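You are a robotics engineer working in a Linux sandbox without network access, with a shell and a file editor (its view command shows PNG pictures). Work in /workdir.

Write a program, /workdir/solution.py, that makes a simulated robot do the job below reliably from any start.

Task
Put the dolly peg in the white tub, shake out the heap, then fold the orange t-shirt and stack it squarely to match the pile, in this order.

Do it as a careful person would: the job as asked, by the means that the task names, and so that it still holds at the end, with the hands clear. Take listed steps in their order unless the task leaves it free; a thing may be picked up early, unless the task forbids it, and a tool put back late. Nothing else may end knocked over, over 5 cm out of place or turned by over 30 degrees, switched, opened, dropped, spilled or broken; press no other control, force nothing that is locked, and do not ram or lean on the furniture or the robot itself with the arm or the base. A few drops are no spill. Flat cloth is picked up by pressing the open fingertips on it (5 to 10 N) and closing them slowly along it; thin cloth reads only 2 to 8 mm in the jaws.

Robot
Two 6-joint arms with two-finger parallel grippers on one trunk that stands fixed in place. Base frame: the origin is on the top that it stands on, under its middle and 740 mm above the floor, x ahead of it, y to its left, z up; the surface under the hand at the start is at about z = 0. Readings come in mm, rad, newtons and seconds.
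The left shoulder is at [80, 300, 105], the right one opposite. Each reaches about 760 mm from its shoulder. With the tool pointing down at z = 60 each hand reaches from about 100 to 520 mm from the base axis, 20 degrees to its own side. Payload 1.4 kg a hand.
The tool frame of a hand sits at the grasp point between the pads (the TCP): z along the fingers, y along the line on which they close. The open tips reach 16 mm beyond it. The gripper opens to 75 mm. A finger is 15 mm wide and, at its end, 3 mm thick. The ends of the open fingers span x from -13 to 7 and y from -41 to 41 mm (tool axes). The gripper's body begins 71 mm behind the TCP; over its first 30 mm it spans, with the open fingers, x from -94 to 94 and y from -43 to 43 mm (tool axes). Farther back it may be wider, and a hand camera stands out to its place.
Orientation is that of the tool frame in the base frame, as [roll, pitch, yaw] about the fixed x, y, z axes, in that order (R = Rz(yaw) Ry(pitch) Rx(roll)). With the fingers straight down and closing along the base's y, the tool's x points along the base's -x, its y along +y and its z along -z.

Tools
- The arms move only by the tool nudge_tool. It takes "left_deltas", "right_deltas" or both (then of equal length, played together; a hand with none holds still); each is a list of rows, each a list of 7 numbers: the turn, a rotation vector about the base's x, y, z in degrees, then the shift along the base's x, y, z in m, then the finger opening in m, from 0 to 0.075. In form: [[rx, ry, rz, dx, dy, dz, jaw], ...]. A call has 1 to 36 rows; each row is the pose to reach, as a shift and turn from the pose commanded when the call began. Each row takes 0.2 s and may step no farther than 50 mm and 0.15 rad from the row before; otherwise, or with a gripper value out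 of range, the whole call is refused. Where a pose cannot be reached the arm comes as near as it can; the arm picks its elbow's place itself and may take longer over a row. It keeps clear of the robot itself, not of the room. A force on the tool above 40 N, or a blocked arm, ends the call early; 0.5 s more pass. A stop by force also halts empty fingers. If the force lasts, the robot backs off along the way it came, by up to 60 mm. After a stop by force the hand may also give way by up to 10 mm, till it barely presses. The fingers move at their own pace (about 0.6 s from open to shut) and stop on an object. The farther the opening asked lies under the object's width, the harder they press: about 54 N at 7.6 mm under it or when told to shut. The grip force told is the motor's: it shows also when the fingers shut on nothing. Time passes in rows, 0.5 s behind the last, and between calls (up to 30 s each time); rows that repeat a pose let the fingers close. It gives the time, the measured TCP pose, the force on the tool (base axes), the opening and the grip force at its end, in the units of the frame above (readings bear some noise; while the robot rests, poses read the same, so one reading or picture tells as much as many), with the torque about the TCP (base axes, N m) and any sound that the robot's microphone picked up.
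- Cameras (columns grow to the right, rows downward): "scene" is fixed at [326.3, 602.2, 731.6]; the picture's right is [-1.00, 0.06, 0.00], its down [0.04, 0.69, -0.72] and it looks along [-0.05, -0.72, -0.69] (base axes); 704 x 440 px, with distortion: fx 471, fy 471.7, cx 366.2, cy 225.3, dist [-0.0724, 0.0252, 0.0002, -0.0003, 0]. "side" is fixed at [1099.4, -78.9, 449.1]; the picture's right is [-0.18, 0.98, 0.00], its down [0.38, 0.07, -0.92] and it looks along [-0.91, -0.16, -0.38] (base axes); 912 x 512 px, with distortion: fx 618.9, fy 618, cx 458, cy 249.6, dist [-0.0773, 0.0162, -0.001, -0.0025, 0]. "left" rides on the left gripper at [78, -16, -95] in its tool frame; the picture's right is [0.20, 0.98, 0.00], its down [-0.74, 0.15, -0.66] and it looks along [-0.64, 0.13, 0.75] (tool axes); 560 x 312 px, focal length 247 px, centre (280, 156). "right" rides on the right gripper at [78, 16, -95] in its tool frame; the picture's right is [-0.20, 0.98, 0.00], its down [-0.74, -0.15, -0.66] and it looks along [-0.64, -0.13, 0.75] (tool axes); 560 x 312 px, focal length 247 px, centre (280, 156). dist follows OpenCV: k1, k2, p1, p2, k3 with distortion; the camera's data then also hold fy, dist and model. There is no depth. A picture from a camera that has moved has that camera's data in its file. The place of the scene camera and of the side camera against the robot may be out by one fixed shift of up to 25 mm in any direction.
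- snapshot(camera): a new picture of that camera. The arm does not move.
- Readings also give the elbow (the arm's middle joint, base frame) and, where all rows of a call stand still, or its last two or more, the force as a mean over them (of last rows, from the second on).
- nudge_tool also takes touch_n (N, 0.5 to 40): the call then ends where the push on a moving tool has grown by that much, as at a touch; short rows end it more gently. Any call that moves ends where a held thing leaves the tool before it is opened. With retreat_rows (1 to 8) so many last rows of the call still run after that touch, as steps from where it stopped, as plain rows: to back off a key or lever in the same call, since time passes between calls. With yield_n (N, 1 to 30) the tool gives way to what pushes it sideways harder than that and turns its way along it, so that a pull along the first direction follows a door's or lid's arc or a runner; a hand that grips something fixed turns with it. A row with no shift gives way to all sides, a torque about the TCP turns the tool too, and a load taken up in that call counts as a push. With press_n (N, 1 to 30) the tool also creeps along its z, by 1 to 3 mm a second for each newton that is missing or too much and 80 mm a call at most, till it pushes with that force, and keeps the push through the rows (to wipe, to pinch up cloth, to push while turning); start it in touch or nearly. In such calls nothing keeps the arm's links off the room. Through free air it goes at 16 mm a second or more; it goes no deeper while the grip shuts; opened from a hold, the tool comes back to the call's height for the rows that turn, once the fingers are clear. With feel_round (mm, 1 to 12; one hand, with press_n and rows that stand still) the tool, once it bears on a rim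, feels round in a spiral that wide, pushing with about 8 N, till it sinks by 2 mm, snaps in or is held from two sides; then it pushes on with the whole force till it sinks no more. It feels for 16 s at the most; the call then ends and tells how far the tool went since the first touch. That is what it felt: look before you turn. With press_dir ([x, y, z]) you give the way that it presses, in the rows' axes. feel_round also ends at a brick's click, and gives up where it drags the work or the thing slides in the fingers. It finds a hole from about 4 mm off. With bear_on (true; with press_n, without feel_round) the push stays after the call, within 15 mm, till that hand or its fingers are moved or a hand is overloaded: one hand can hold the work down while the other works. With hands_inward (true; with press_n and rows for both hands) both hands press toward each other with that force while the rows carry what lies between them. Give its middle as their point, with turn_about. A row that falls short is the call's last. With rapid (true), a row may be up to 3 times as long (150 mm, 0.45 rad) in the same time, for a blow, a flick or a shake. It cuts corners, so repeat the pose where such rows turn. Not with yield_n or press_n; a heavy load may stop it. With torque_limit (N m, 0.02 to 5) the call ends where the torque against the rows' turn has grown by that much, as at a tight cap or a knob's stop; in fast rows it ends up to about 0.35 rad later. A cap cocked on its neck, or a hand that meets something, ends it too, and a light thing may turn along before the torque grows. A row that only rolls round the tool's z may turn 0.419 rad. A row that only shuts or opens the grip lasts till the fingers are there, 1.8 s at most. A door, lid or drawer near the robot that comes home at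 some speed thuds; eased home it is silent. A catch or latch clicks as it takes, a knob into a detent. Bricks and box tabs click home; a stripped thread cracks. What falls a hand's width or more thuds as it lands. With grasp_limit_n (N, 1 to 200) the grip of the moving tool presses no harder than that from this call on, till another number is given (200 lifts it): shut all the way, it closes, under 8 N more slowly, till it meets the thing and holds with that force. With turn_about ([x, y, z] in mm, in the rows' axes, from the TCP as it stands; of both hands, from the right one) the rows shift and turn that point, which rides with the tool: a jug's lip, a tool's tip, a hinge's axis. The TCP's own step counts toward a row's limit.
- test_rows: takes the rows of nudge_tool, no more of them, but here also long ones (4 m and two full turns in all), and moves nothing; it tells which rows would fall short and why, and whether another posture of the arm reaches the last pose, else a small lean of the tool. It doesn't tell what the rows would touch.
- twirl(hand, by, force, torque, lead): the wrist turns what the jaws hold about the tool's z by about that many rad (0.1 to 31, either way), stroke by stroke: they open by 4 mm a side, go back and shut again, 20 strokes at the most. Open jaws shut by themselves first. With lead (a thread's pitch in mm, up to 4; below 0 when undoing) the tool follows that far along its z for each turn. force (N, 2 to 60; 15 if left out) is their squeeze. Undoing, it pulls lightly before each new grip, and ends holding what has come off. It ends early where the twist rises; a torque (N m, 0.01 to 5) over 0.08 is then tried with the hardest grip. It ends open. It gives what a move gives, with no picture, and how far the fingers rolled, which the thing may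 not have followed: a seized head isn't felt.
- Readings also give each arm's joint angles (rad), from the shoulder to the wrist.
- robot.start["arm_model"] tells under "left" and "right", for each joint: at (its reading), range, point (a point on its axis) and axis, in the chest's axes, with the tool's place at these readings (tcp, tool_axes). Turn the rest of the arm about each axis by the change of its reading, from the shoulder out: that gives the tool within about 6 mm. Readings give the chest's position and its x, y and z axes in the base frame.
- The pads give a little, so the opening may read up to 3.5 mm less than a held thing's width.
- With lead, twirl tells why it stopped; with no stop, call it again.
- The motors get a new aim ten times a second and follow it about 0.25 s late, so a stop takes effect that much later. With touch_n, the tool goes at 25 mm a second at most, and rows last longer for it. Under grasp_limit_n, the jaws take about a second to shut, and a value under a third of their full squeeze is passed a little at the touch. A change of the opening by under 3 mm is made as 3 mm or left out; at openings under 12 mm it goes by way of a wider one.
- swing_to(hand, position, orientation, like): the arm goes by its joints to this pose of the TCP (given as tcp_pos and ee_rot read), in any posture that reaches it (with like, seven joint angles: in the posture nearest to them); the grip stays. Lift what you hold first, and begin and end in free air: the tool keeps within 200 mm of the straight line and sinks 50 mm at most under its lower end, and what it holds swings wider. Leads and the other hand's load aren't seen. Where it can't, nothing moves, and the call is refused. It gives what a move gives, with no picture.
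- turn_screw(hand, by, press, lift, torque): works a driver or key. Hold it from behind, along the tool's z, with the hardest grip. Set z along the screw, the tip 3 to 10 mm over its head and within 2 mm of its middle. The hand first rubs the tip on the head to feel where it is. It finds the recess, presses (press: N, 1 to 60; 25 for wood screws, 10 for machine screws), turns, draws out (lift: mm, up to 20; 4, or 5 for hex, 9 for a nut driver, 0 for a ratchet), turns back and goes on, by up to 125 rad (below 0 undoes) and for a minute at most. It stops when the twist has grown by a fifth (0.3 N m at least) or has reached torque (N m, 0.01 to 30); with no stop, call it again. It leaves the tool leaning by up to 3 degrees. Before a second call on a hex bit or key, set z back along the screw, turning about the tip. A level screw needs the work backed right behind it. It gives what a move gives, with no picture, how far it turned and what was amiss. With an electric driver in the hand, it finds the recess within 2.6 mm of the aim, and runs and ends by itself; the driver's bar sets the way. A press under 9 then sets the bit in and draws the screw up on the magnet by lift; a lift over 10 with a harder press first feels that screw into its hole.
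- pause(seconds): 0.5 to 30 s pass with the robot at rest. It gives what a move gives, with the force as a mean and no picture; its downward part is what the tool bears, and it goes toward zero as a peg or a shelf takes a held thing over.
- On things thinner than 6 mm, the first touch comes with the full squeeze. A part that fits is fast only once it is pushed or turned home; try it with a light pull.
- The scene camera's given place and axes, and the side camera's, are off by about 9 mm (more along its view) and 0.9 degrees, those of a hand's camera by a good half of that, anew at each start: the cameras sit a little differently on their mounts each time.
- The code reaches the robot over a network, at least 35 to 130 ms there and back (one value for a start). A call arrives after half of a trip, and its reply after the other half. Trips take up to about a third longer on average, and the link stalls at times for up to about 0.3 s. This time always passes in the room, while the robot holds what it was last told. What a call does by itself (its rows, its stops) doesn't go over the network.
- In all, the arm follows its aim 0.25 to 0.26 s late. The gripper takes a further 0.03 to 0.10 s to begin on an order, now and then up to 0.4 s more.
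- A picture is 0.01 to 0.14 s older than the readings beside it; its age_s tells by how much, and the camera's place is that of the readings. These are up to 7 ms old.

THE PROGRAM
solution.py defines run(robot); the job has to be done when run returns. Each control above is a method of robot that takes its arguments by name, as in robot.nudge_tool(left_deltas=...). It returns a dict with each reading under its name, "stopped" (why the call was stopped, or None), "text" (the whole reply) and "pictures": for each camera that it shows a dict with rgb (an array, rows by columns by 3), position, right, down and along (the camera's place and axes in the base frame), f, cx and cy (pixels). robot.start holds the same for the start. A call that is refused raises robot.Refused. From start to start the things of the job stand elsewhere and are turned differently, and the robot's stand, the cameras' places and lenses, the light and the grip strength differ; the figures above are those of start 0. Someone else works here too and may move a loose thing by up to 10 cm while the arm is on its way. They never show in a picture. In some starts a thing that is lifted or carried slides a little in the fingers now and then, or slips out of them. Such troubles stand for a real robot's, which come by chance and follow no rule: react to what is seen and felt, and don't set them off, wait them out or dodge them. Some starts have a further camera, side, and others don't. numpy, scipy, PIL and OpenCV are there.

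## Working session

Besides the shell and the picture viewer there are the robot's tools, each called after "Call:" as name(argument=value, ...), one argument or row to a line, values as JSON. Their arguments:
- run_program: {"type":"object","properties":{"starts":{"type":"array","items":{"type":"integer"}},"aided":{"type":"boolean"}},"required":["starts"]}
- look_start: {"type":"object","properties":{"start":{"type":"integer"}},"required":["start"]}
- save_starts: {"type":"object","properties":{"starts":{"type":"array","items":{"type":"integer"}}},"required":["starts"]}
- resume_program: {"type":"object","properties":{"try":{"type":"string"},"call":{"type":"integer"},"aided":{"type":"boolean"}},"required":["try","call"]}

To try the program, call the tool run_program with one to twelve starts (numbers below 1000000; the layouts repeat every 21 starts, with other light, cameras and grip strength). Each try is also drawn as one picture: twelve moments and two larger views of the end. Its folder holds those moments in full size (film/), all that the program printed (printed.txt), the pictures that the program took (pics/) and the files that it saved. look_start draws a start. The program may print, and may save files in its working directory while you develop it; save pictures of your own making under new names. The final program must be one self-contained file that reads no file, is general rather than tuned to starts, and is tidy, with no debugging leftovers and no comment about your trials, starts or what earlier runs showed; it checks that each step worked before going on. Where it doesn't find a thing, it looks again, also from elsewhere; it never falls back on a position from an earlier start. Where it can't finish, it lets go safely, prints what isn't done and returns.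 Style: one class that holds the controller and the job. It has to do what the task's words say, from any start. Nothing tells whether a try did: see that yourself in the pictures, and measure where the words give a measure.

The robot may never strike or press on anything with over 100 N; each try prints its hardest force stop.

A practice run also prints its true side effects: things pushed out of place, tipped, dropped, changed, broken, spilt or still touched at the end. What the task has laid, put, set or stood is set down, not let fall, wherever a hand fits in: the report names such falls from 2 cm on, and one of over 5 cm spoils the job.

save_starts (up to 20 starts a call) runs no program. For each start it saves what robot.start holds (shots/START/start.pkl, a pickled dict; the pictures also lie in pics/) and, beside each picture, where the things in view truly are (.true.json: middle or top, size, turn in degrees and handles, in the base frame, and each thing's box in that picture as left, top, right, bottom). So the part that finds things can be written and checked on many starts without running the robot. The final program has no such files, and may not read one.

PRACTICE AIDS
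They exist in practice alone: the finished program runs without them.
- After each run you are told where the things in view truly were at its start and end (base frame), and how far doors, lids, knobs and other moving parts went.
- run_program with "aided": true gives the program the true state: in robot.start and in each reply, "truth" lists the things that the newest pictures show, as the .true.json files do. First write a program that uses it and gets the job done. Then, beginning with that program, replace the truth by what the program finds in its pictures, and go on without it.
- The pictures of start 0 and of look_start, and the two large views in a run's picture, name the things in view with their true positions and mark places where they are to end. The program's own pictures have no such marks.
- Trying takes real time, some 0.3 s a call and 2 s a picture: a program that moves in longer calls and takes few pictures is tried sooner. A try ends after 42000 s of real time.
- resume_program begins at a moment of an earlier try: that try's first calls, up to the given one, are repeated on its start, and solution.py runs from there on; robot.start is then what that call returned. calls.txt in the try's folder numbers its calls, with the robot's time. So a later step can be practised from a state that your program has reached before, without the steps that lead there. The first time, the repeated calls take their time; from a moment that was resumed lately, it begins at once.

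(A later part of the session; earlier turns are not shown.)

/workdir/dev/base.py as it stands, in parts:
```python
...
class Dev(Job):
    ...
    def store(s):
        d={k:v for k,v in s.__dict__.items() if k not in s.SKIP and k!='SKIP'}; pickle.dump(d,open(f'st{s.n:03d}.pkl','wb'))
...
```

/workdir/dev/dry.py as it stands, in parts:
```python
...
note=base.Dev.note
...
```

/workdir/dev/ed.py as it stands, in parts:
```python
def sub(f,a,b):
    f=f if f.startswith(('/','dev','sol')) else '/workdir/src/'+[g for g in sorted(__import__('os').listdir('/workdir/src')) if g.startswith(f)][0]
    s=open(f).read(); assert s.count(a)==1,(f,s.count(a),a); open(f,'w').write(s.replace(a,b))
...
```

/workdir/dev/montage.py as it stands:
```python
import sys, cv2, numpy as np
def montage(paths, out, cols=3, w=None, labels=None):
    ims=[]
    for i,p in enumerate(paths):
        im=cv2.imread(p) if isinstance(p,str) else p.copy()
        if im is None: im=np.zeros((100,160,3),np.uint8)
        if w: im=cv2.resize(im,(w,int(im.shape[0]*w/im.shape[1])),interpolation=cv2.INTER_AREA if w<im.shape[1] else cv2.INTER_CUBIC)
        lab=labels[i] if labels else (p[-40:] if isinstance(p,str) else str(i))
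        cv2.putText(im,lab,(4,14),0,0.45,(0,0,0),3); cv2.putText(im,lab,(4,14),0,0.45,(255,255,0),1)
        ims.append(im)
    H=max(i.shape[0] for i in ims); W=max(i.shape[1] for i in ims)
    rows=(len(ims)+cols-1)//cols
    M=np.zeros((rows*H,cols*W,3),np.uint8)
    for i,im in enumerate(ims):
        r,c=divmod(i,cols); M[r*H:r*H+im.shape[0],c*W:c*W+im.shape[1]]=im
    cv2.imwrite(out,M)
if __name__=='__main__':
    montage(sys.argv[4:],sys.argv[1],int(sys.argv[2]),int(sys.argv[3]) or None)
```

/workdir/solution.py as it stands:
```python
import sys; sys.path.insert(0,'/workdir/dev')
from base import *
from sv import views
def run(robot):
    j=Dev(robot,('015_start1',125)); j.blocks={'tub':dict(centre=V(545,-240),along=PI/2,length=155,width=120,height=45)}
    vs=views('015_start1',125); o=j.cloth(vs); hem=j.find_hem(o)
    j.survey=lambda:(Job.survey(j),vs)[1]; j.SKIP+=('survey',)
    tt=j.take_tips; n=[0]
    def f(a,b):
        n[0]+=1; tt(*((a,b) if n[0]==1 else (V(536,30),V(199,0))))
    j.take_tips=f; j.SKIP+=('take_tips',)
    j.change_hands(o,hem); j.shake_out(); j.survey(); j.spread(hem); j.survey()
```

```bash
cd /workdir; cat src/50_cloth.py src/60_unfold.py src/70_fold.py
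```

```text
    # ---- Handling cloth ----

    def cloth(self, views):
        """The outline of the orange shirt."""
        found = self.outlines(self.chart(views, ['orange'], 5.0), 4000)
        if not found:
            raise RuntimeError('the shirt was not found')
        return found[0]

    def spot(self, hand, tip, out, offset, closing, lean=(0.0, 0.0)):
        """A grasp at an offset from a tip of the outline; out leads off the cloth, closing is the fingers' line."""
        natural = self.heading(tip - [BASE_X, SIDE[hand] * BASE_Y]) + PI - 0.45 * SIDE[hand]
        camera = self.heading(closing) + PI / 2
        camera += PI * (np.cos(camera - natural) < 0)
        return {'tip': np.array(tip, float), 'out': out / np.linalg.norm(out), 'offset': offset,
                'axes': self.leaning(self.tool(camera), lean)}

    @staticmethod
    def leaning(axes, lean):
        """Tool axes tipped so that the fingers point toward a level vector, by its length in rad."""
        return Rotation.from_rotvec([lean[1], -lean[0], 0]).as_matrix() @ axes

    def fingertips(self, hand):
        point, axes = self.aim(hand)
        return point + TIP * axes[:, 2]

    def grasps(self, spots):
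        return self.postures({h: np.append(s['tip'] + s['offset'], 0) for h, s in spots.items()},
                             {h: s['axes'] for h, s in spots.items()}, level=True, ahead=TIP)

    def refind(self, hand, spot):
        """Finds the tip of a spot anew from close by."""
        chart = self.chart([self.view(hand)], ['orange'], 5.0)
        rim = (chart > 0.5) & (cv2.dilate(np.uint8(chart <= 0.5), np.ones((3, 3))) > 0)
        points = ORIGIN + CELL * np.argwhere(rim)[:, ::-1] - spot['tip']
        points = points[np.linalg.norm(points, axis=1) < 40]
        if len(points) >= 10:
            score = points @ spot['out'] - (points @ spot['out'][::-1].dot(np.diag([-1, 1]))) ** 2 / 80
            shift = points[score > score.max() - 1.5].mean(0)
            if np.linalg.norm(shift) < 35:
                spot['tip'] = spot['tip'] + shift
                return
        raise Mishap('the cloth is not where it was seen')

    def give(self, hand):
        """How far a command must lie under the table for each newton of push."""
        slope = (self.forward(hand, self.goal[hand] + 1e-3 * np.eye(6))[0][:, 2] - self.aim(hand)[0][2]) / 1e-3
        return 0.65 * (slope ** 2 / STIFFNESS).sum()

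    def press(self, hands, force):
        """Makes hands that touch the table push on it with a force."""
        self.move(self.shifted({h: (self.place(h)[2] - self.aim(h)[0][2] - force * self.give(h)) * UP for h in hands}))

    def pinch(self, spots, opening=45.0):
        """Presses open fingertips on the cloth, closes them along it and lifts it a little."""
        def raised(height):
            return self.shifted(dict.fromkeys(spots, height * UP), grasps)

        grasps = self.grasps(spots)
        high, low = raised(130), raised(55)
        self.move({h: [high[h], low[h]] for h in spots}, dict.fromkeys(spots, 75.0), step=70, hold=2)
        for hand, spot in spots.items():
            self.refind(hand, spot)
        grasps = self.grasps(spots)
        self.move(raised(35), dict.fromkeys(spots, opening), rows=2, hold=1)
        self.touch_down(raised(14), 22.0)
        self.press(spots, 7.0)
        self.move({h: self.goal[h] for h in spots}, dict.fromkeys(spots, 0.0), rows=5, hold=2)
        self.carry(raised(25))

    def carry(self, ways, step=45.0, hold=0):
        """Moves hands that hold cloth."""
        self.move(ways, step=step, hold=hold)
        if min(self.width(h) for h in ways) < 0.4:
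            raise Mishap('the cloth is not in the fingers')

    def course(self, waypoints, axes=None):
        """Postures that take the fingertips through waypoints (each a point for every hand).

        The tools keep near to the axes, which are given once or for each waypoint, else near to their present ones.
        """
        near, ways = self.goal, {h: [] for h in waypoints[0]}
        axes = axes or self.axes()
        for points, wanted in zip(waypoints, axes if isinstance(axes, list) else [axes] * len(waypoints)):
            near = self.postures(points, wanted, near=near, ahead=TIP)
            for hand in ways:
                ways[hand].append(near[hand])
        return ways

    def release(self):
        """Lets go of cloth that both hands have brought down to the table."""
        self.move({h: self.goal[h] for h in HANDS}, dict.fromkeys(HANDS, 45.0), rows=3, hold=1)
        self.move(self.shifted(dict.fromkeys(HANDS, 55 * UP)))

    @staticmethod
    def pair(x, z, span):
        return {h: np.array([x, MIDDLE + SIDE[h] * span / 2, z]) for h in HANDS}

    def axes(self):
        return {h: self.aim(h)[1] for h in HANDS}

    def facing(self, lean, turn=0.0):
        """Tools side by side that lean toward each other, with the cameras on the outside."""
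        return {h: self.tool(SIDE[h] * PI / 2 + turn, lean) for h in HANDS}

    def stretch(self):
        """Draws the hands apart until the cloth between them is taut; gives their distance."""
        for _ in range(16):
            span = self.place('left')[1] - self.place('right')[1]
            if self.aim('left')[0][1] - self.aim('right')[0][1] > span + 15:
                break
            self.carry(self.shifted({h: np.array([0, 13.0 * SIDE[h], 0]) for h in HANDS}))
        return span

    def shake(self):
        high = {h: self.goal[h] for h in HANDS}
        low = self.shifted(dict.fromkeys(HANDS, np.array([-30.0, 0, -70])))
        self.carry({h: [low[h], low[h], high[h], high[h]] * 2 for h in HANDS}, step=140)

    # ---- Shaking out and spreading ----

    def tip_spot(self, hand, tip, centre):
        out = (tip - centre) / np.linalg.norm(tip - centre)
        return self.spot(hand, tip, out, -16 * out, out[::-1] * [-1, 1])

    def take_tips(self, left, right):
        self.pinch({'left': self.tip_spot('left', left, right), 'right': self.tip_spot('right', right, left)}, 40.0)

    def take_heap(self, outline):
        """Takes the cloth by its two farthest tips; where they lie close, one is first drawn away."""
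        hull = cv2.convexHull(outline)[:, 0].astype(float)
        apart = np.linalg.norm(hull[:, None] - hull, axis=-1)
        left, right = sorted(hull[list(np.unravel_index(apart.argmax(), apart.shape))], key=lambda p: -p[1] - 0.3 * p[0])
        if apart.max() > 350:
            return self.take_tips(left, right)
        self.move({'right': PARK}, step=90)
        self.pinch({'left': self.tip_spot('left', left, right)}, 40.0)
        toward = np.array([480.0, 160.0]) - right
        left = right + 390 * toward / np.linalg.norm(toward)
        self.carry(self.course([{'left': np.append(left, 50)}]))
        self.move({'right': SURVEY[1]['right']}, step=90, hold=3)
        outline = self.cloth([self.view('right')])
        right = outline[np.linalg.norm(outline - left, axis=1).argmax()]
        self.pinch({'right': self.tip_spot('right', right, left)}, 40.0)

    def hang(self, span, height):
        """Holds the cloth up, taut between the hands, and shakes it; gives their distance."""
        lifted = {h: self.fingertips(h) + 110 * UP for h in HANDS}
        self.carry(self.course([lifted, self.pair(330, height, span)], [self.axes(), self.facing(0.3)]), step=70)
        span = self.stretch()
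        self.shake()
        return span

    def shake_out(self):
        """Shakes the held cloth and lays it down, drawing it toward the robot."""
        span = self.hang(np.linalg.norm(self.place('left') - self.place('right')), 425)
        way = ((540, 320), (520, 250), (390, 120), (250, 20), (200, 5))
        self.carry(self.course([self.pair(x, z, span) for x, z in way], self.facing(0.3)))
        self.release()

    def change_hands(self, outline, hem):
        """Takes the shirt by its cuffs, sets them down one behind the other and takes each with the other hand."""
        across = outline @ (hem[0] - hem[1])
        self.take_tips(*sorted((outline[across.argmax()], outline[across.argmin()]), key=lambda p: -p[1]))
        near, far = np.array([215.0, 0.0]), np.array([520.0, 30.0])
        halfway = {'left': np.array([230.0, 170, 230]), 'right': np.array([470.0, -110, 230])}
        way = [{h: self.fingertips(h) + 120 * UP for h in HANDS}, halfway,
               *({'left': np.append(near + [0, y], z), 'right': np.append(far + [0, y], z)} for y, z in ((60, 200), (0, 5)))]
        turned = [self.facing(0.2, turn) for turn in (0.7, 1.3, 1.3)]
        self.carry(self.course(way, [self.axes(), *turned]), step=60)
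        self.release()
        outline = self.cloth(self.survey())
        tips = [outline[(outline @ way - 0.7 * np.linalg.norm(outline - at, axis=1)).argmax()]
                for at, way in ((far, [1, 0]), (near, [-1, 0]))]
        self.take_tips(*tips)

    def find_hem(self, outline):
        """The corners of the hem where it lies flat (left, right, as seen from the neck), or None."""
        points = outline.astype(float)
        corners = [int(np.linalg.norm(points - c, axis=1).argmin()) for c in cv2.approxPolyDP(outline, 5, True)[:, 0]]
        best, least = None, 1.0
        for first in corners:
            ring = np.roll(points, -first, 0) - points[first]
            for last in (np.array(corners) - first) % len(points):
                width = np.linalg.norm(ring[last])
                if not (270 < width < 345 and 45 < last < len(ring) - 90):
                    continue
                along = ring[last] / width
                inward = np.array([along[1], -along[0]])
                sides = np.array([ring[-45], ring[last + 45] - ring[last]])
                sides /= np.linalg.norm(sides, axis=1)[:, None]
                fault = (abs(ring[:last] @ inward).max() / 28) ** 2 + ((1 - sides @ inward) / 0.3).sum()
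                if fault < least:
                    best, least = (points[first], points[first] + ring[last]), fault
        return best

    def face_up(self, views, outline):
        """Whether the star on the shirt's front shows."""
        inside = cv2.fillPoly(np.zeros(GRID, np.uint8), [np.int32((outline - ORIGIN) / CELL)], 1)
        white = self.chart(views, ['white'], 5.0) > 0.5
        return (white & (cv2.erode(inside, np.ones((3, 3))) > 0)).sum() * CELL ** 2 > 1300

    def spread(self, hem):
        """Takes the shirt by the corners of its hem, shakes it and lays it down with the neck near."""
        left = (hem[0] - hem[1]) / np.linalg.norm(hem[0] - hem[1])
        out = np.array([left[1], -left[0]])
        sides = {h: SIDE[h] * left for h in HANDS}
        self.pinch({h: self.spot(h, tip, sides[h] + out, -19 * out - 13 * sides[h], out, -0.25 * sides[h])
                    for h, tip in zip(HANDS, hem)}, 36.0)
        span = self.hang(np.linalg.norm(self.place('left') - self.place('right')) - 20, 455)
        way = ((230, 445), (130, 430), (145, 385), (290, 245), (430, 110), (535, 35), (572, 8))
        self.carry(self.course([self.pair(x, z, span) for x, z in way], self.facing(0.3)))
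        self.release()

    # ---- Folding ----

    def measure(self, outline):
        """The frame of a shirt that lies with its neck far: the hem's middle, the axes (left, ahead), the outline in them."""
        points, turn = outline.astype(float), 0.0
        for _ in range(3):
            axes = np.array([self.unit(turn + PI / 2), self.unit(turn)])
            u, v = axes @ points.T
            collar = np.mean([points[(v + 0.15 * side * u).argmax()] for side in (1, -1)], 0)
            band = (v > v.min() + 60) & (v < v.min() + 160)
            middle = (u[band].min() + u[band].max()) / 2
            sides = [np.median(u[band & side]) for side in (u > middle, u < middle)]
            turn = self.heading(collar - np.array([np.mean(sides), v.min() + 110]) @ axes)
        hem = np.median(v[(v < v.min() + 60) & (abs(u - middle) < 70)])
        return {'origin': np.array([np.mean(sides), hem]) @ axes, 'axes': axes, 'u': u - np.mean(sides), 'v': v - hem,
                'width': sides[0] - sides[1], 'length': collar @ axes[1] - hem}

    @staticmethod
    def edge(shirt, side, v):
        """How far to a side the outline lies at a distance from the hem."""
        return (side * shirt['u'][abs(shirt['v'] - v) < 4]).max()

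    def turn_over(self, ends, swing, height=0.7):
        """Carries the held edge in an arc to its ends, tipping the tools back toward the fold by an angle."""
        starts, waypoints, axes = {h: self.fingertips(h)[:2] for h in ends}, [], []
        for part in np.linspace(0, 1, 7)[2:]:
            waypoints.append({})
            axes.append({})
            for hand, end in ends.items():
                way = end - starts[hand]
                z = height * np.linalg.norm(way) / 2 * np.sin(PI * part) + 14 * part
                waypoints[-1][hand] = np.append(starts[hand] + way * (1 - np.cos(PI * part)) / 2, z)
                axes[-1][hand] = self.leaning(self.aim(hand)[1], -swing * part * way / np.linalg.norm(way))
        self.carry(self.course(waypoints, axes), step=30, hold=1)
        self.set_jaws(dict.fromkeys(ends, 25.0))
        away = {h: np.append(ends[h] - starts[h], 0) / np.linalg.norm(ends[h] - starts[h]) for h in ends}
        first = self.shifted({h: 25 * away[h] + 8 * UP for h in ends})
        second = self.shifted({h: 35 * away[h] + 70 * UP for h in ends})
        self.move({h: [first[h], second[h]] for h in ends})

    def fold_in(self, shirt, hand, u, v, line, slant=0.0):
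        """Folds the point of the outline at u, v over the back, across a line that far from the middle."""
        out, ahead = shirt['axes'] * [[SIDE[hand]], [1]]
        spot = self.spot(hand, shirt['origin'] + u * out + v * ahead, out + slant * ahead, -22 * out - 30 * slant * ahead, out)
        self.pinch({hand: spot}, 30.0)
        held = spot['tip'] + spot['offset'] - 15 * out
        self.turn_over({hand: held - (2 * ((held - shirt['origin']) @ out - line) - self.LOSS) * out}, self.SWING)

    def fold_sides(self, shirt):
        for hand, other in (HANDS[::-1], HANDS):
            self.move({other: PARK}, step=90)
            u, v = SIDE[hand] * shirt['u'], shirt['v']
            sleeve = np.where(v > 250, u + 0.5 * v, 0).argmax()
            self.fold_in(shirt, hand, u[sleeve], v[sleeve], 92, 0.5)
            self.fold_in(shirt, hand, self.edge(shirt, SIDE[hand], 60), 60, 92)

    def fold_hem(self, shirt, length):
        """Folds the hem's end up over the back, leaving a length to the collar."""
        (left, ahead), spots, ends = shirt['axes'], {}, {}
        for hand in HANDS:
            out = SIDE[hand] * left
            corner = (SIDE[hand] * shirt['u'] - shirt['v']).argmax()
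            tip = shirt['origin'] + shirt['u'][corner] * left + shirt['v'][corner] * ahead
            grasp = shirt['origin'] + (self.edge(shirt, SIDE[hand], 45) - 20) * out + 32 * ahead
            spots[hand] = self.spot(hand, tip, out - ahead, grasp - tip, ahead, -0.35 * out)
        self.pinch(spots, 40.0)
        for hand, spot in spots.items():
            held = spot['tip'] + spot['offset'] + 20 * ahead
            ends[hand] = held + (2 * (shirt['length'] - length - (held - shirt['origin']) @ ahead) - 10) * ahead
        self.turn_over(ends, 0.0)
```

```bash
cd /workdir; cat dev/base.py dev/dry.py dev/mock.py dev/sv.py dev/sides.py dev/last.sh dev/ed.py; cat queue.txt | tail; ls runs; nproc; free -g
```

```text
"""development wrapper: builds Job from src/, logs, stores state for resuming"""
import sys,glob,os,time,pickle,copy
sys.path.insert(0,'/workdir/dev')
SRC=''.join(open(f).read() for f in sorted(glob.glob('/workdir/src/*.py')))
exec(compile(SRC,'job','exec'))
np.set_printoptions(precision=2,suppress=True,linewidth=200)
def I(v): return '('+','.join(str(int(round(float(a)))) for a in v)+')'
def V(*a): return np.array(a,float)
def startno(): return int(os.getcwd().split('start')[-1].split('_')[0])
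def P(f): return pickle.load(open(f,'rb'))
class Tap:
    """counts and logs the robot's calls"""
    def __init__(s,robot,job): s.r=robot; s.job=job; s.start=robot.start; s.Refused=robot.Refused
    def __getattr__(s,name):
        def call(**kw):
            j=s.job; j.store(); r=getattr(s.r,name)(**kw); j.n+=1; j.truth=r.get('truth') or j.truth
            if name=='snapshot':
                c=kw['camera']; pic=dict(r['pictures'][c]); cv2.imwrite(f'p{j.n:03d}_{c}.png',pic['rgb'][...,::-1])
                pic.update(balance=j.balance.get(c),arms=[j.balls(h,j.joints(h)) for h in HANDS],cam=c,truth=r.get('truth'),error=copy.deepcopy(j.error),reading={h:j.reading(h) for h in HANDS},jaw={h:j.width(h) for h in HANDS}); pickle.dump(pic,open(f'p{j.n:03d}_{c}.pkl','wb'))
            elif name!='nudge_tool': j.log(f'[{j.n}] {name}',r['text'][:200].replace('\n',' '))
            return r
        return call
class Dev(Job):
    SKIP=('robot','state','out','t0','hist','truth')
    def __init__(s,robot,resume=None):
        s.n=0; s.truth=robot.start.get('truth'); s.t0=time.time(); s.out=open('log.txt','w',buffering=1); s.hist={}; s.fresh=False
        Job.__init__(s,Tap(robot,s))
        if resume:
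            s.__dict__.update(P(f'/workdir/runs/{resume[0]}/st{resume[1]:03d}.pkl'))
    def store(s):
        d={k:v for k,v in s.__dict__.items() if k not in s.SKIP and k!='SKIP'}; pickle.dump(d,open(f'st{s.n:03d}.pkl','wb'))
    def log(s,*a): print(*a,file=s.out)
    def send(s,commands,jaws,**o):
        try: Job.send(s,commands,jaws,**o)
        finally: s.note(commands)
    def note(s,commands):
        r=s.state; f=sys._getframe(2); names=[]
        while f and len(names)<2:
            if f.f_code.co_name not in('move','<dictcomp>','run','g','carry'): names.append(f.f_code.co_name)
            if f.f_code.co_name=='run': break
            f=f.f_back
        txt=f"[{s.n}] {'<'.join(names)} t={r['time_s']:.0f}/{time.time()-s.t0:.0f} {r['stopped'] or ''}"
        for h in commands: txt+=f" |{h[0]} {I(s.place(h))} e{I(s.place(h)-s.aim(h)[0])} F{I(r[h+'_contact_force'])} w={r[h+'_grip_width']}"
        s.log(txt)
        for l in r['text'].split('\n'):
            if not l.startswith(('left_','right_','time_s','chest','left joints','right joints')): s.log('     >',l)
        with open('dyn.pkl','ab') as o: pickle.dump((s.n,{h:(s.command[h],s.reading(h),r[h+'_contact_force'],r[h+'_wrist_torque'],s.lead[h]) for h in commands}),o)
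    def refind(s,h,spot):
        t=spot['tip'].copy()
        try: Job.refind(s,h,spot)
        finally: s.log('    refind',h,I(t),I(spot['tip']-t))
    def watch(s,*names):
        for name in names:
            def g(*a,name=name,f=getattr(s,name),**k):
                try: return f(*a,**k)
                finally: s.log('    after',name); s.snap('scene'); s.shirt()
            setattr(s,name,g); s.SKIP=s.SKIP+(name,)
    def snap(s,*cams):
        for c in cams:
            try: s.robot.snapshot(camera=c)
            except s.robot.Refused: pass
    def shirt(s):
        for t in (s.truth or []):
            if t['name'].startswith('orange'): s.log('    own',*map(I,t['own_corners']),'neck',I(t['neck']),'open',t['lies_open'],'top',t['top_z'],'box',*map(I,t['corners'])); return t
def offline(run,call=None):
    j=Job.__new__(Job); f=sorted(glob.glob(f'/workdir/runs/{run}/st*.pkl'))[-1] if call is None else f'/workdir/runs/{run}/st{call:03d}.pkl'
    j.__dict__.update(P(f)); j.log=print; return j
def asview(f):
    p=P(f); h=p['cam']; return {'hand':h,'rgb':cv2.GaussianBlur(p['rgb'].astype(np.float32),(0,0),0.7)*np.float32(p.get('balance',1)),'reading':p['reading'][h],'shut':p['jaw'][h]<1,'truth':p['truth'],'arms':p.get('arms',[])}
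def variant():
    """takes the next entry of /workdir/queue.txt"""
    import fcntl
    with open('/workdir/queue.txt','r+') as f:
        fcntl.flock(f,fcntl.LOCK_EX); l=f.read().strip().split('\n'); f.seek(0); f.truncate(); f.write('\n'.join(l[1:])+'\n')
    print(l[0]); return eval('dict('+l[0]+')')
"""dry.py start run call: mock with refind switched off; reports arm gaps"""
import sys; sys.path.insert(0,'/workdir/dev')
from mock import *
import base
base.Dev.refind=lambda s,h,p:None
note=base.Dev.note
import numpy as np
def pathgap(s,c):
    n=len(next(iter(c.values()))); return min(s.gap(*[s.balls(h,np.array(c[h][i])+s.error[h][:6] if h in c else s.goal[h]) for h in HANDS]) for i in range(n)), min(s.headroom(s.balls(h,np.array(c[h])+s.error[h][:6])[:,1:13],RADII[1:13]).min() for h in c)
def n2(s,c):
    note(s,c); s.log('      gap',I(pathgap(s,c)),*[I(100*s.aim(h)[1][:,2])+I(100*s.aim(h)[1][:,0]) for h in c])
base.Dev.note=n2
k=sys.argv[1]; d=f'/tmp/mock_start{k}'; os.makedirs(d,exist_ok=True); os.chdir(d)
m=Mock(int(k)%21,(sys.argv[2],int(sys.argv[3])) if len(sys.argv)>3 else None); runpy.run_path('/workdir/solution.py')['run'](m)
import re; print(re.sub(r' e\([^)]*\) F\([^)]*\)| w=[\d.]+| t=\S+','',open('log.txt').read().replace('\n      gap',' gap')))
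"""kinematic stand-in for the robot: checks row limits and reach"""
import sys,os,pickle,runpy,json,glob
sys.path.insert(0,'/workdir/dev')
from base import *
class Refused(Exception): pass
class Mock:
    Refused=Refused
    def __init__(s,k,state=None):
        s.start=P(f'/workdir/shots/{k}/start.pkl'); s.t=0; s.state=state
        s.truth=json.load(open(f'/workdir/shots/{k}/pics/000_scene.true.json'))['things']; s.start['truth']=s.truth
        s.q={h:np.delete(np.array(s.start[h+'_joint angles']),2) for h in HANDS}; s.jaw={h:75. for h in HANDS}
        if state:
            d=P(f'/workdir/runs/{state[0]}/st{state[1]:03d}.pkl'); s.q,s.jaw=dict(d['command']),dict(d['jaw']); s.start.update(s.reply())
    def reply(s):
        r={'stopped':None,'text':'left_','time_s':round(s.t,1),'truth':s.truth}
        for h in HANDS: r.update({h+'_contact_force':[0,0,0],h+'_wrist_torque':[0,0,0],h+'_grip_width':max(s.jaw[h],4),h+'_joint angles':list(np.insert(s.q[h],2,0))})
        return r
    def nudge_tool(s,left_deltas=None,right_deltas=None,rapid=False,**kw):
        k=3 if rapid else 1
        for h,rows in (('left',left_deltas),('right',right_deltas)):
            if rows is None: continue
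            assert 1<=len(rows)<=36; a=p0,R0=Job.forward(h,s.q[h])
            for i,w in enumerate(rows):
                b=(p0+1000*np.array(w[3:6]),Rotation.from_rotvec(w[:3],degrees=True).as_matrix()@R0)
                assert np.linalg.norm(a[0]-b[0])<=50*k and Rotation.from_matrix(a[1]@b[1].T).magnitude()<=0.15*k and 0<=w[6]<=0.075,(h,i,w)
                q,m=Job.inverse(h,*b); assert m>-0.16,(h,i,b[0],q); a=b
                low=min((b[0][2]+b[1][2]@BODY.T).min(),b[0][2]+20)
                if low<3: print('low',h,I(b[0]),round(low),file=sys.stderr)
            s.q[h]=q; s.jaw[h]=1000*rows[-1][6]; n=len(rows)
        s.t+=0.2*n+0.5
        return s.reply()
    def pause(s,seconds): s.t+=seconds; return s.reply()
    def snapshot(s,camera):
        pic=s.start['pictures'].get(camera,s.start['pictures']['left'])
        if s.state and camera in HANDS:
            f=[f for f in sorted(glob.glob(f'/workdir/runs/{s.state[0]}/p*_{camera}.pkl')) if abs(P(f)['reading'][camera]-s.q[camera]).max()<0.08 and int(f.split('/')[-1][1:4])<=s.state[1]]
            if f: pic=P(f[-1])
        return {'pictures':{camera:pic},'truth':s.truth,'stopped':None,'text':''}
if __name__=='__main__':
    state=(sys.argv[2],int(sys.argv[3])) if len(sys.argv)>3 else None
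    for k in sys.argv[1].split(','):
        d=f'/tmp/mock_start{k}'; os.makedirs(d,exist_ok=True); os.chdir(d)
        m=Mock(int(k)%21,state); runpy.run_path('/workdir/solution.py')['run'](m); print('mock ok',k,round(m.t),'s',file=sys.stderr)
"""sv.py run:call ... : fused survey (4 views ending at or before call) with outline"""
import sys; sys.path.insert(0,'/workdir/dev')
from show import *
def views(run,call=999,n=4):
    fs=[f for f in sorted(glob.glob(f'/workdir/runs/{run}/p*.pkl')) if int(f.split('/')[-1][1:4])<=call and f.endswith(('left.pkl','right.pkl'))]
    return [asview(f) for f in fs[-n:]]
def fused(j,vs,z=5):
    r,c=np.indices(GRID); x,y=ORIGIN[0]+CELL*c,ORIGIN[1]+CELL*r; tot=np.zeros(GRID+(3,)); W=np.zeros(GRID)
    for v in vs:
        e=j.eye(v)[0]; im=j.from_above(v,np.where(j.hidden(v)[...,None],np.nan,v['rgb']),z); w=np.isfinite(im[...,0])/((x-e[0])**2+(y-e[1])**2+e[2]**2)**6*1e30
        tot+=np.nan_to_num(im)*w[...,None]; W+=w
    return tot/np.maximum(W,1e-30)[...,None]
if __name__=='__main__':
    ims=[]; k=float(os.environ.get('S',1)); X=eval(os.environ.get('X','(60,720)')); Y=eval(os.environ.get('Y','(-340,400)'))
    for a in sys.argv[1:]:
        run,call,n=(a.split(':')+['',''])[:3]; j=offline(run); vs=views(run,int(call or 999),int(n or 4))
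        try: o=j.cloth(vs); hem=j.find_hem(o) or []
        except RuntimeError: o=np.zeros((1,2)); hem=[]
        ims.append(disp(fused(j,vs),X,Y,k,vs[-1]['truth'],hem,[o] if os.environ.get('O') else []))
    montage(ims,'/workdir/view/a.png',min(len(ims),max(1,1650//ims[0].shape[1])),None,sys.argv[1:])
"""sides.py run cam x0,x1,y0,y1 scale cols [first]"""
import cv2,sys,glob
sys.path.insert(0,'/workdir/dev')
from montage import montage
run,cam,box,k,cols=sys.argv[1:6]; x0,x1,y0,y1=eval(box); first=int((sys.argv+['0'])[6]); last=int((sys.argv+['9999']*2)[7])
if run=='last': run=sorted(glob.glob('/workdir/runs/*'))[-1].split('/')[-1]
fs=[f for f in sorted(glob.glob(f'/workdir/runs/{run}/p*{cam}.png')) if first<=int(f.split('/')[-1][1:4])<=last]
montage([cv2.resize(cv2.imread(f)[y0:y1,x0:x1],None,fx=float(k),fy=float(k),interpolation=cv2.INTER_CUBIC) for f in fs],'/workdir/view/a.png',int(cols),None,[f[-28:-4] for f in fs])
#!/bin/bash
# last.sh [first call]: logs of the newest batch
cd /workdir; date +%T; n=$(ls runs | tail -1 | cut -c1-3)
for r in runs/${RUN:-$n}_*${K}; do echo "== $r"; awk -v a=${1:-0} '/^\[[0-9]+\]/{n=substr($1,2)+0} n>=a' $r/log.txt | grep -E -e "${G:-.}" | cut -c1-${W:-170}; tail -n 6 $r/printed.txt | cut -c1-200; done
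def sub(f,a,b):
    f=f if f.startswith(('/','dev','sol')) else '/workdir/src/'+[g for g in sorted(__import__('os').listdir('/workdir/src')) if g.startswith(f)][0]
    s=open(f).read(); assert s.count(a)==1,(f,s.count(a),a); open(f,'w').write(s.replace(a,b))
def method(f,name,text):
    """replaces (or appends) a method"""
    import re,os
    f='/workdir/src/'+[g for g in sorted(os.listdir('/workdir/src')) if g.startswith(f)][0]
    s=open(f).read(); m=re.search(r'(    @staticmethod\n)?    def '+name+r'\(.*?(?=\n    (def |@|# -)|\Z)',s,re.S)
    text=text.strip('\n')+'\n' if text else ''
    s=s[:m.start()]+text+s[m.end()+(0 if text else 1):] if m else s+'\n'+text
    open(f,'w').write(s)

003_start0
004_start0
005_start0
005_start1
005_start2
005_start4
006_start0
006_start1
006_start2
006_start4
007_start2
008_start2
009_start2
010_start19
010_start2
010_start7
010_start8
011_start1
011_start19
011_start2
011_start7
012_start2
012_start3
013_start1
013_start16
013_start17
013_start3
013_start5
014_start0
014_start1
014_start17
014_start2
014_start3
014_start4
015_start0
015_start1
015_start17
015_start2
015_start3
015_start4
016_start1
017_start1
018_start1
019_start1
020_start1
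021_start1
022_start1
023_start0
023_start1
023_start12
023_start2
023_start4
023_start5
024_start1
2
               total        used        free      shared  buff/cache   available
Mem:               3           0           3           0           0           3
Swap:              0           0           0
```

```bash
cd /workdir; python3 dev/dry.py 1 015_start1 125 2>&1 | tail -20; grep -n "^\[12[0-9]\]" runs/015_start1/log.txt | cut -c1-200; ls runs/015_start1 | head -300 | tr '\n' ' ' | cut -c1-1500
```

```text
    j.change_hands(o,hem); j.shake_out(); j.survey(); j.spread(hem); j.survey()
    ~~~~~~~~~~~~~~^^^^^^^
  File "job", line 776, in change_hands
  File "/workdir/solution.py", line 10, in f
    n[0]+=1; tt(*((a,b) if n[0]==1 else (V(536,30),V(199,0))))
             ~~^^^^^^^^^^^^^^^^^^^^^^^^^^^^^^^^^^^^^^^^^^^^^^^
  File "job", line 739, in take_tips
  File "job", line 673, in pinch
  File "job", line 262, in move
  File "/workdir/dev/base.py", line 34, in send
    try: Job.send(s,commands,jaws,**o)
         ~~~~~~~~^^^^^^^^^^^^^^^^^^^^^
  File "job", line 228, in send
  File "/workdir/dev/base.py", line 16, in call
    j=s.job; j.store(); r=getattr(s.r,name)(**kw); j.n+=1; j.truth=r.get('truth') or j.truth
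                          ~~~~~~~~~~~~~~~~~^^^^^^
  File "/workdir/dev/mock.py", line 25, in nudge_tool
    assert np.linalg.norm(a[0]-b[0])<=50*k and Rotation.from_matrix(a[1]@b[1].T).magnitude()<=0.15*k and 0<=w[6]<=0.075,(h,i,w)
           ^^^^^^^^^^^^^^^^^^^^^^^^^^^^^^^^^^^^^^^^^^^^^^^^^^^^^^^^^^^^^^^^^^^^^^^^^^^^^^^^^^^^^^^^^^^^^^^^^^^^^^^^^^^^
AssertionError: ('left', 0, [45.78705582991804, -3.4711621740108276, -84.47046197071033, 0.03293381348457507, -0.002810511396393821, -0.19040110171538954, 0.009375])
88:[120] survey t=135/413  |l (339,249,360) e(4,3,-1) F(0,-2,-3) w=0.0 |r (336,-116,338) e(2,-1,0) F(-2,2,-2) w=0.0
89:[123] survey t=137/414  |l (385,229,306) e(0,0,-4) F(-3,-1,-5) w=0.0 |r (340,-212,311) e(1,1,5) F(0,1,-1) w=0.0
92:[126] pinch<spread t=140/417  |l (467,215,69) e(3,-2,-2) F(1,-1,1) w=75.0 |r (486,-31,70) e(4,6,-1) F(-5,-3,-2) w=75.0
95:[129] pinch<spread t=142/419  |l (463,215,53) e(3,0,2) F(2,0,1) w=44.9 |r (488,-33,55) e(4,5,4) F(-3,-2,0) w=44.4
calls.txt dyn.pkl film film.png log.txt p003_left.pkl p003_left.png p004_right.pkl p004_right.png p006_left.pkl p006_left.png p007_right.pkl p007_right.png p009_left.pkl p009_left.png p010_right.pkl p010_right.png p012_left.pkl p012_left.png p013_right.pkl p013_right.png p015_left.pkl p015_left.png p016_right.pkl p016_right.png p018_left.pkl p018_left.png p019_right.pkl p019_right.png p021_left.pkl p021_left.png p022_right.pkl p022_right.png p024_right.pkl p024_right.png p026_right.pkl p026_right.png p028_right.pkl p028_right.png p030_right.pkl p030_right.png p033_right.pkl p033_right.png p042_right.pkl p042_right.png p044_right.pkl p044_right.png p046_right.pkl p046_right.png p048_right.pkl p048_right.png p051_right.pkl p051_right.png p059_right.pkl p059_right.png p061_right.pkl p061_right.png p070_right.pkl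 p070_right.png p072_right.pkl p072_right.png p074_right.pkl p074_right.png p076_right.pkl p076_right.png p078_left.pkl p078_left.png p079_right.pkl p079_right.png p081_left.pkl p081_left.png p082_right.pkl p082_right.png p085_left.pkl p085_left.png p091_scene.pkl p091_scene.png p094_right.pkl p094_right.png p096_right.pkl p096_right.png p102_scene.pkl p102_scene.png p115_scene.pkl p115_scene.png p121_left.pkl p121_left.png p122_right.pkl p122_right.png p124_left.pkl p124_left.png p125_right.pkl p125_right.png p127_left.pkl p127_left.png p128_right.pkl p128_right.png p134_scene.pkl p134_scene.png p140_scene.pkl p140_scene.png p146_left.pkl p146_left.png p147_right.pkl p14
```

```bash
cd /workdir; python3 - <<'E'
import sys; sys.path.insert(0,'dev')
from ed import *
sub('dev/base.py',"j=s.job; j.store(); r=getattr(s.r,name)(**kw); j.n+=1; j.truth=r.get('truth') or j.truth\n","j=s.job; r=getattr(s.r,name)(**kw); j.n+=1; j.truth=r.get('truth') or j.truth\n            if name!='nudge_tool': j.store()\n")
sub('dev/base.py',"        finally: s.note(commands)\n","        finally: s.note(commands); s.store()\n")
sub('dev/base.py',"st{resume[1]:03d}.pkl'))\n","st{resume[1]:03d}.pkl'))\n            s.n=resume[1]\n")
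E
sed -i "s/('015_start1',125)); j.blocks/('015_start1',124)); j.blocks/" solution.py
python3 dev/dry.py 1 015_start1 124 2>&1 | tail -70
```

```text
low left (517,30,-32) -12
low right (219,12,-17) 3
low left (517,30,-32) -12
low left (517,30,-32) -12
low left (517,30,-32) -12
low left (517,30,-32) -12
low left (517,30,-32) -12
low left (517,30,-32) -12
low left (517,30,-32) -12
low right (219,12,-17) 3
low right (219,12,-17) 3
low right (219,12,-17) 3
low right (219,12,-17) 3
low right (219,12,-17) 3
low right (219,12,-17) 3
low right (219,12,-17) 3
low left (467,232,-19) 1
low right (490,-49,-20) 0
low left (467,232,-19) 1
low left (467,232,-19) 1
low left (467,232,-19) 1
low left (467,232,-19) 1
low left (467,232,-19) 1
low left (467,232,-19) 1
low left (467,232,-19) 1
low right (490,-49,-20) 0
low right (490,-49,-20) 0
low right (490,-49,-20) 0
low right (490,-49,-20) 0
low right (490,-49,-20) 0
low right (490,-49,-20) 0
low right (490,-49,-20) 0
Traceback (most recent call last):
  File "/workdir/dev/dry.py", line 14, in <module>
    m=Mock(int(k)%21,(sys.argv[2],int(sys.argv[3])) if len(sys.argv)>3 else None); runpy.run_path('/workdir/solution.py')['run'](m)
                                                                                   ~~~~~~~~~~~~~~~~~~~~~~~~~~~~~~~~~~~~~~~~~~~~~^^^
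  File "/workdir/solution.py", line 12, in run
    j.change_hands(o,hem); j.shake_out(); j.survey(); j.spread(hem); j.survey()
                                                      ~~~~~~~~^^^^^
  File "job", line 824, in spread
  File "job", line 697, in course
  File "job", line 192, in postures
RuntimeError: the right hand does not reach [ 130. -291.  430.]
```

```bash
cd /workdir; sed -i "s/^base.Dev.refind=.*/base.Dev.refind=lambda s,h,p:None\nbase.Dev.stretch=lambda s:s.place('left')[1]-s.place('right')[1]+25/" dev/dry.py
python3 dev/dry.py 1 015_start1 124 2>/dev/null | cut -c1-200 | tail -70
```

```text
(no output)
```

```bash
cd /workdir; python3 dev/dry.py 1 015_start1 124 2>&1 | grep -v "^low" | tail -12; cat /tmp/mock_start1/log.txt | sed -E 's/ e\([^)]*\) F\([^)]*\)| w=[0-9.]+| t=\S+//g' | paste - - | cut -c1-220
```

```text
Traceback (most recent call last):
  File "/workdir/dev/dry.py", line 15, in <module>
    m=Mock(int(k)%21,(sys.argv[2],int(sys.argv[3])) if len(sys.argv)>3 else None); runpy.run_path('/workdir/solution.py')['run'](m)
                                                                                   ~~~~~~~~~~~~~~~~~~~~~~~~~~~~~~~~~~~~~~~~~~~~~^^^
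  File "/workdir/solution.py", line 12, in run
    j.change_hands(o,hem); j.shake_out(); j.survey(); j.spread(hem); j.survey()
                                                      ~~~~~~~~^^^^^
  File "job", line 824, in spread
  File "job", line 697, in course
  File "job", line 192, in postures
RuntimeError: the left hand does not reach [145. 208. 385.]
[125] send<pinch  |l (193,294,64) |r (188,-159,63)	      gap (203,100) (0,0,-100)(1,100,0) (0,0,-100)(-1,-100,0)
[126] send<pinch  |l (192,294,44) |r (187,-159,44)	      gap (206,100) (0,0,-100)(1,100,0) (0,0,-100)(-1,-100,0)
[127] send<touch_down  |l (191,295,2) |r (186,-160,1)	      gap (207,100) (0,0,-100)(1,100,0) (0,0,-100)(-1,-100,0)
[128] send<press  |l (190,295,-9) |r (186,-161,-10)	      gap (208,100) (0,0,-100)(1,100,0) (0,0,-100)(-1,-100,0)
[129] send<pinch  |l (190,295,-9) |r (186,-161,-10)	      gap (208,100) (0,0,-100)(1,100,0) (0,0,-100)(-1,-100,0)
[130] send<pinch  |l (191,294,46) |r (187,-159,48)	      gap (206,100) (0,0,-100)(1,100,0) (0,0,-100)(-1,-100,0)
[131] send<change_hands  |l (207,3,12) |r (511,18,5)	      gap (20,59) (20,-28,-94)(-94,22,-27) (2,32,-95)(85,-51,-15)
[132] send<release  |l (207,3,12) |r (511,18,5)	      gap (42,59) (20,-28,-94)(-94,22,-27) (2,32,-95)(85,-51,-15)
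[133] send<release  |l (210,5,84) |r (518,23,87)	      gap (45,95) (22,-31,-93)(-93,22,-29) (7,36,-93)(85,-51,-14)
[134] send<rise  |l (209,6,179) |r (515,22,181)	      gap (54,100) (24,-35,-90)(-92,20,-32) (19,44,-88)(85,-52,-7)
[135] send<survey  |l (328,244,369) |r (328,-117,338)	      gap (89,100) (60,-59,-55)(15,-58,80) (9,85,-52)(4,52,86)
[138] send<survey  |l (384,230,307) |r (342,-217,313)	      gap (295,100) (46,-44,-77)(-27,-90,35) (44,46,-77)(-30,88,36)
[141] send<pinch  |l (514,28,58) |r (214,2,62)	      gap (32,100) (45,-12,-88)(-89,4,-46) (19,6,-98)(-98,12,-19)
[142] send<pinch  |l (514,29,38) |r (212,2,42)	      gap (39,100) (44,-10,-89)(-89,6,-45) (18,5,-98)(-98,11,-17)
[143] send<touch_down  |l (513,29,-5) |r (211,0,-1)	      gap (28,100) (43,-6,-90)(-90,7,-43) (14,0,-99)(-99,9,-14)
[144] send<press  |l (512,30,-38) |r (211,0,-18)	      gap (43,100) (43,-6,-90)(-90,7,-43) (14,0,-99)(-99,9,-14)
[145] send<pinch  |l (512,30,-38) |r (211,0,-18)	      gap (43,100) (43,-6,-90)(-90,7,-43) (14,0,-99)(-99,9,-14)
[146] send<pinch  |l (513,31,51) |r (213,2,50)	      gap (40,100) (45,-9,-89)(-89,7,-45) (17,4,-98)(-98,11,-17)
[147] send<hang  |l (311,210,427) |r (312,-116,438)	      gap (34,100) (73,-43,-53)(-1,77,-64) (59,60,-53)(7,-70,-71)
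[148] send<shake  |l (318,207,430) |r (320,-110,430)	      gap (224,100) (73,-43,-53)(-1,77,-64) (59,60,-53)(7,-70,-71)
[149] send<shake_out  |l (203,231,18) |r (203,-129,19)	      gap (167,100) (-7,-31,-95)(0,95,-31) (-8,26,-96)(1,-96,-27)
[150] send<release  |l (203,231,18) |r (203,-129,19)	      gap (191,100) (-7,-31,-95)(0,95,-31) (-8,26,-96)(1,-96,-27)
[151] send<release  |l (200,232,81) |r (201,-131,83)	      gap (189,100) (-7,-31,-95)(0,95,-31) (-8,26,-96)(1,-96,-27)
[152] send<rise  |l (197,234,176) |r (199,-134,177)	      gap (193,100) (12,-35,-93)(0,94,-35) (-5,30,-95)(1,-95,-30)
[153] send<survey  |l (341,249,368) |r (336,-116,340)	      gap (210,100) (60,-59,-55)(15,-58,80) (9,85,-52)(4,52,86)
[156] send<survey  |l (384,230,307) |r (342,-217,315)	      gap (295,100) (46,-44,-77)(-27,-90,35) (44,46,-77)(-30,88,36)
[159] send<pinch  |l (461,233,60) |r (478,-56,68)	      gap (109,87) (2,-25,-97)(-7,97,-25) (-2,25,-97)(7,-97,-25)
[160] send<pinch  |l (461,233,40) |r (484,-52,53)	      gap (108,68) (2,-25,-97)(-7,97,-25) (-2,25,-97)(7,-97,-25)
[161] send<touch_down  |l (459,233,-2) |r (483,-53,6)	      gap (109,23) (2,-25,-97)(-7,97,-25) (-2,25,-97)(7,-97,-25)
[162] send<press  |l (459,233,-24) |r (481,-54,-21)	      gap (109,2) (2,-25,-97)(-7,97,-25) (-2,25,-97)(7,-97,-25)
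[163] send<pinch  |l (459,233,-24) |r (481,-54,-21)	      gap (109,2) (2,-25,-97)(-7,97,-25) (-2,25,-97)(7,-97,-25)
[164] send<pinch  |l (460,233,51) |r (479,-55,49)	      gap (109,37) (2,-25,-97)(-7,97,-25) (-2,25,-97)(7,-97,-25)
[165] send<hang  |l (307,193,466) |r (309,-98,466)	      gap (114,100) (67,-59,-45)(34,78,-53) (50,75,-43)(24,-60,-76)
[166] send<shake  |l (319,193,459) |r (322,-96,458)	      gap (232,100) (67,-59,-45)(34,78,-53) (50,75,-43)(24,-60,-76)
```

```bash
cd /workdir; for r in runs/015_*; do echo $r $(grep -n "survey" $r/log.txt | sed -E 's/.*\[([0-9]+)\].*/\1/' | tr '\n' ' ') ; done; grep -E "own|after" runs/015_start0/log.txt | cut -c1-220; sed -n 1,28p dev/show.py
```

```text
runs/015_start0 59 62 103 104 107 129 130 133
runs/015_start1 77 80 119 120 123 144 145 148
runs/015_start17
runs/015_start2 59 62 100 101 104 125 126 129
runs/015_start3 59 62 101 102 105 126 127 130
runs/015_start4 59 62
[35] touch_down<take_peg t=32/31  |r (448,-223,18) e(0,2,10) F(3,1,9) w=36.0
[47] touch_down<put_peg_in_tub t=48/52  |r (560,-262,30) e(3,-3,6) F(3,-1,2) w=16.7
[69] touch_down<pinch t=72/100  |l (327,-144,26) e(0,-1,18) F(2,-6,8) w=35.7
    after pinch
    own (248,-123,2) (254,-198,2) (156,-252,1) (338,-148,28) neck (233,-287,5) open 0.2 top 101.0 box (210,-302,2) (345,-202,9) (284,-100,36) (137,-251,8)
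[80] touch_down<pinch t=86/267  |r (288,-171,19) e(-4,0,11) F(-3,0,17) w=35.7
    after pinch
    own (246,-51,2) (310,-66,1) (290,-171,22) (395,45,27) neck (357,-140,6) open 0.22 top 101.0 box (283,-184,31) (410,50,37) (331,71,15) (218,-84,11)
    after shake
    own (335,189,159) (311,-106,173) (336,-198,430) (356,296,427) neck (339,50,377) open 0.15 top 461.0 box (332,-215,427) (353,316,425) (348,315,431) (332,-215,427)
    own (502,194,2) (452,-119,2) (217,-122,10) (242,302,5) neck (280,80,9) open 0.69 top 29.0 box (452,-119,2) (502,194,2) (226,318,6) (165,-95,12)
[114] touch_down<pinch t=126/459  |l (466,172,19) e(-2,1,11) F(6,0,10) w=45.2 |r (440,-83,21) e(-1,1,13) F(2,0,7) w=44.9
    after pinch
    own (505,170,27) (456,-100,20) (216,-126,10) (251,304,5) neck (286,80,8) open 0.66 top 45.0 box (456,-100,20) (505,170,27) (233,320,7) (182,-121,8)
    after shake
    own (353,198,471) (338,-41,480) (400,-56,127) (403,232,129) neck (348,67,67) open 0.12 top 482.0 box (404,-78,137) (409,244,140) (338,240,130) (331,-71,459)
    own (230,196,15) (185,-14,29) (488,-104,18) (500,282,14) neck (558,49,2) open 0.86 top 32.0 box (484,-128,14) (498,290,8) (207,239,9) (171,-49,7)
"""show.py z x0,x1 y0,y1 scale files... : rectified views (x up, y left) with truth"""
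import sys; sys.path.insert(0,'/workdir/dev')
from base import *
from montage import montage
def disp(im,x=(0,998),y=(-420,418),k=1,truth=None,marks=(),lines=()):
    im=np.nan_to_num(im); im=np.uint8(np.clip(im if im.ndim==3 else np.dstack([im*255]*3),0,255))
    im=im[int((y[0]+420)/2):int((y[1]+420)/2)+1,int(x[0]/2):int(x[1]/2)+1].transpose(1,0,2)[::-1,::-1,::-1]
    im=cv2.resize(im,None,fx=k,fy=k,interpolation=cv2.INTER_CUBIC).copy()
    px=lambda p:(int(((y[1]-p[1])/2+.5)*k),int(((x[1]-p[0])/2+.5)*k))
    for X in range(0,1000,100):
        cv2.putText(im,str(X),(1,px((X,0))[1]+4),0,0.33,(255,255,0),1)
        for Y in range(-400,401,100): cv2.drawMarker(im,px((X,Y)),(255,255,255),0,4,1)
    for Y in range(-400,401,100): cv2.putText(im,str(Y),(px((0,Y))[0]-10,im.shape[0]-3),0,0.33,(255,255,0),1)
    for t in truth or []:
        if 'own_corners' in t:
            for c in t['own_corners']+[t['neck']]: cv2.circle(im,px(c),3,(255,0,255),1)
        elif 'centre' in t and t['centre'][2]>-10:
            R=Job.euler('ZYX',np.radians(t['yaw']),0,0)[:2,:2]; c=np.array([[1,1],[1,-1],[-1,-1],[-1,1]])*np.array(t['size'][:2])/2@R.T+t['centre'][:2]
            cv2.polylines(im,[np.array([px(p) for p in c])],True,(0,0,255),1)
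    for m in marks: cv2.drawMarker(im,px(m),(255,0,0),1,9,2)
    for l in lines: cv2.polylines(im,[np.array([px(p) for p in l])],True,(255,0,0),1)
    return im
def draw(f,z,x,y,k):
    j=offline(f.split('/')[-2]); v=asview(f)
    return disp(j.from_above(v,v['rgb'],z),x,y,k,v['truth'])
if __name__=='__main__':
    a=sys.argv; ims=[draw(f,float(a[1]),eval(a[2]),eval(a[3]),float(a[4])) for f in a[5:]]
    montage(ims,'/workdir/view/a.png',min(len(ims),max(1,1650//ims[0].shape[1])),None,[f[-24:-4] for f in a[5:]])
```

```bash
cd /workdir; S=1.1 X="(80,900)" python3 dev/sv.py 015_start0:109 015_start2:106 015_start3:107 015_start1:125 015_start0:135 015_start2:131 015_start3:132 015_start1:150
```

```text
(no output)
```

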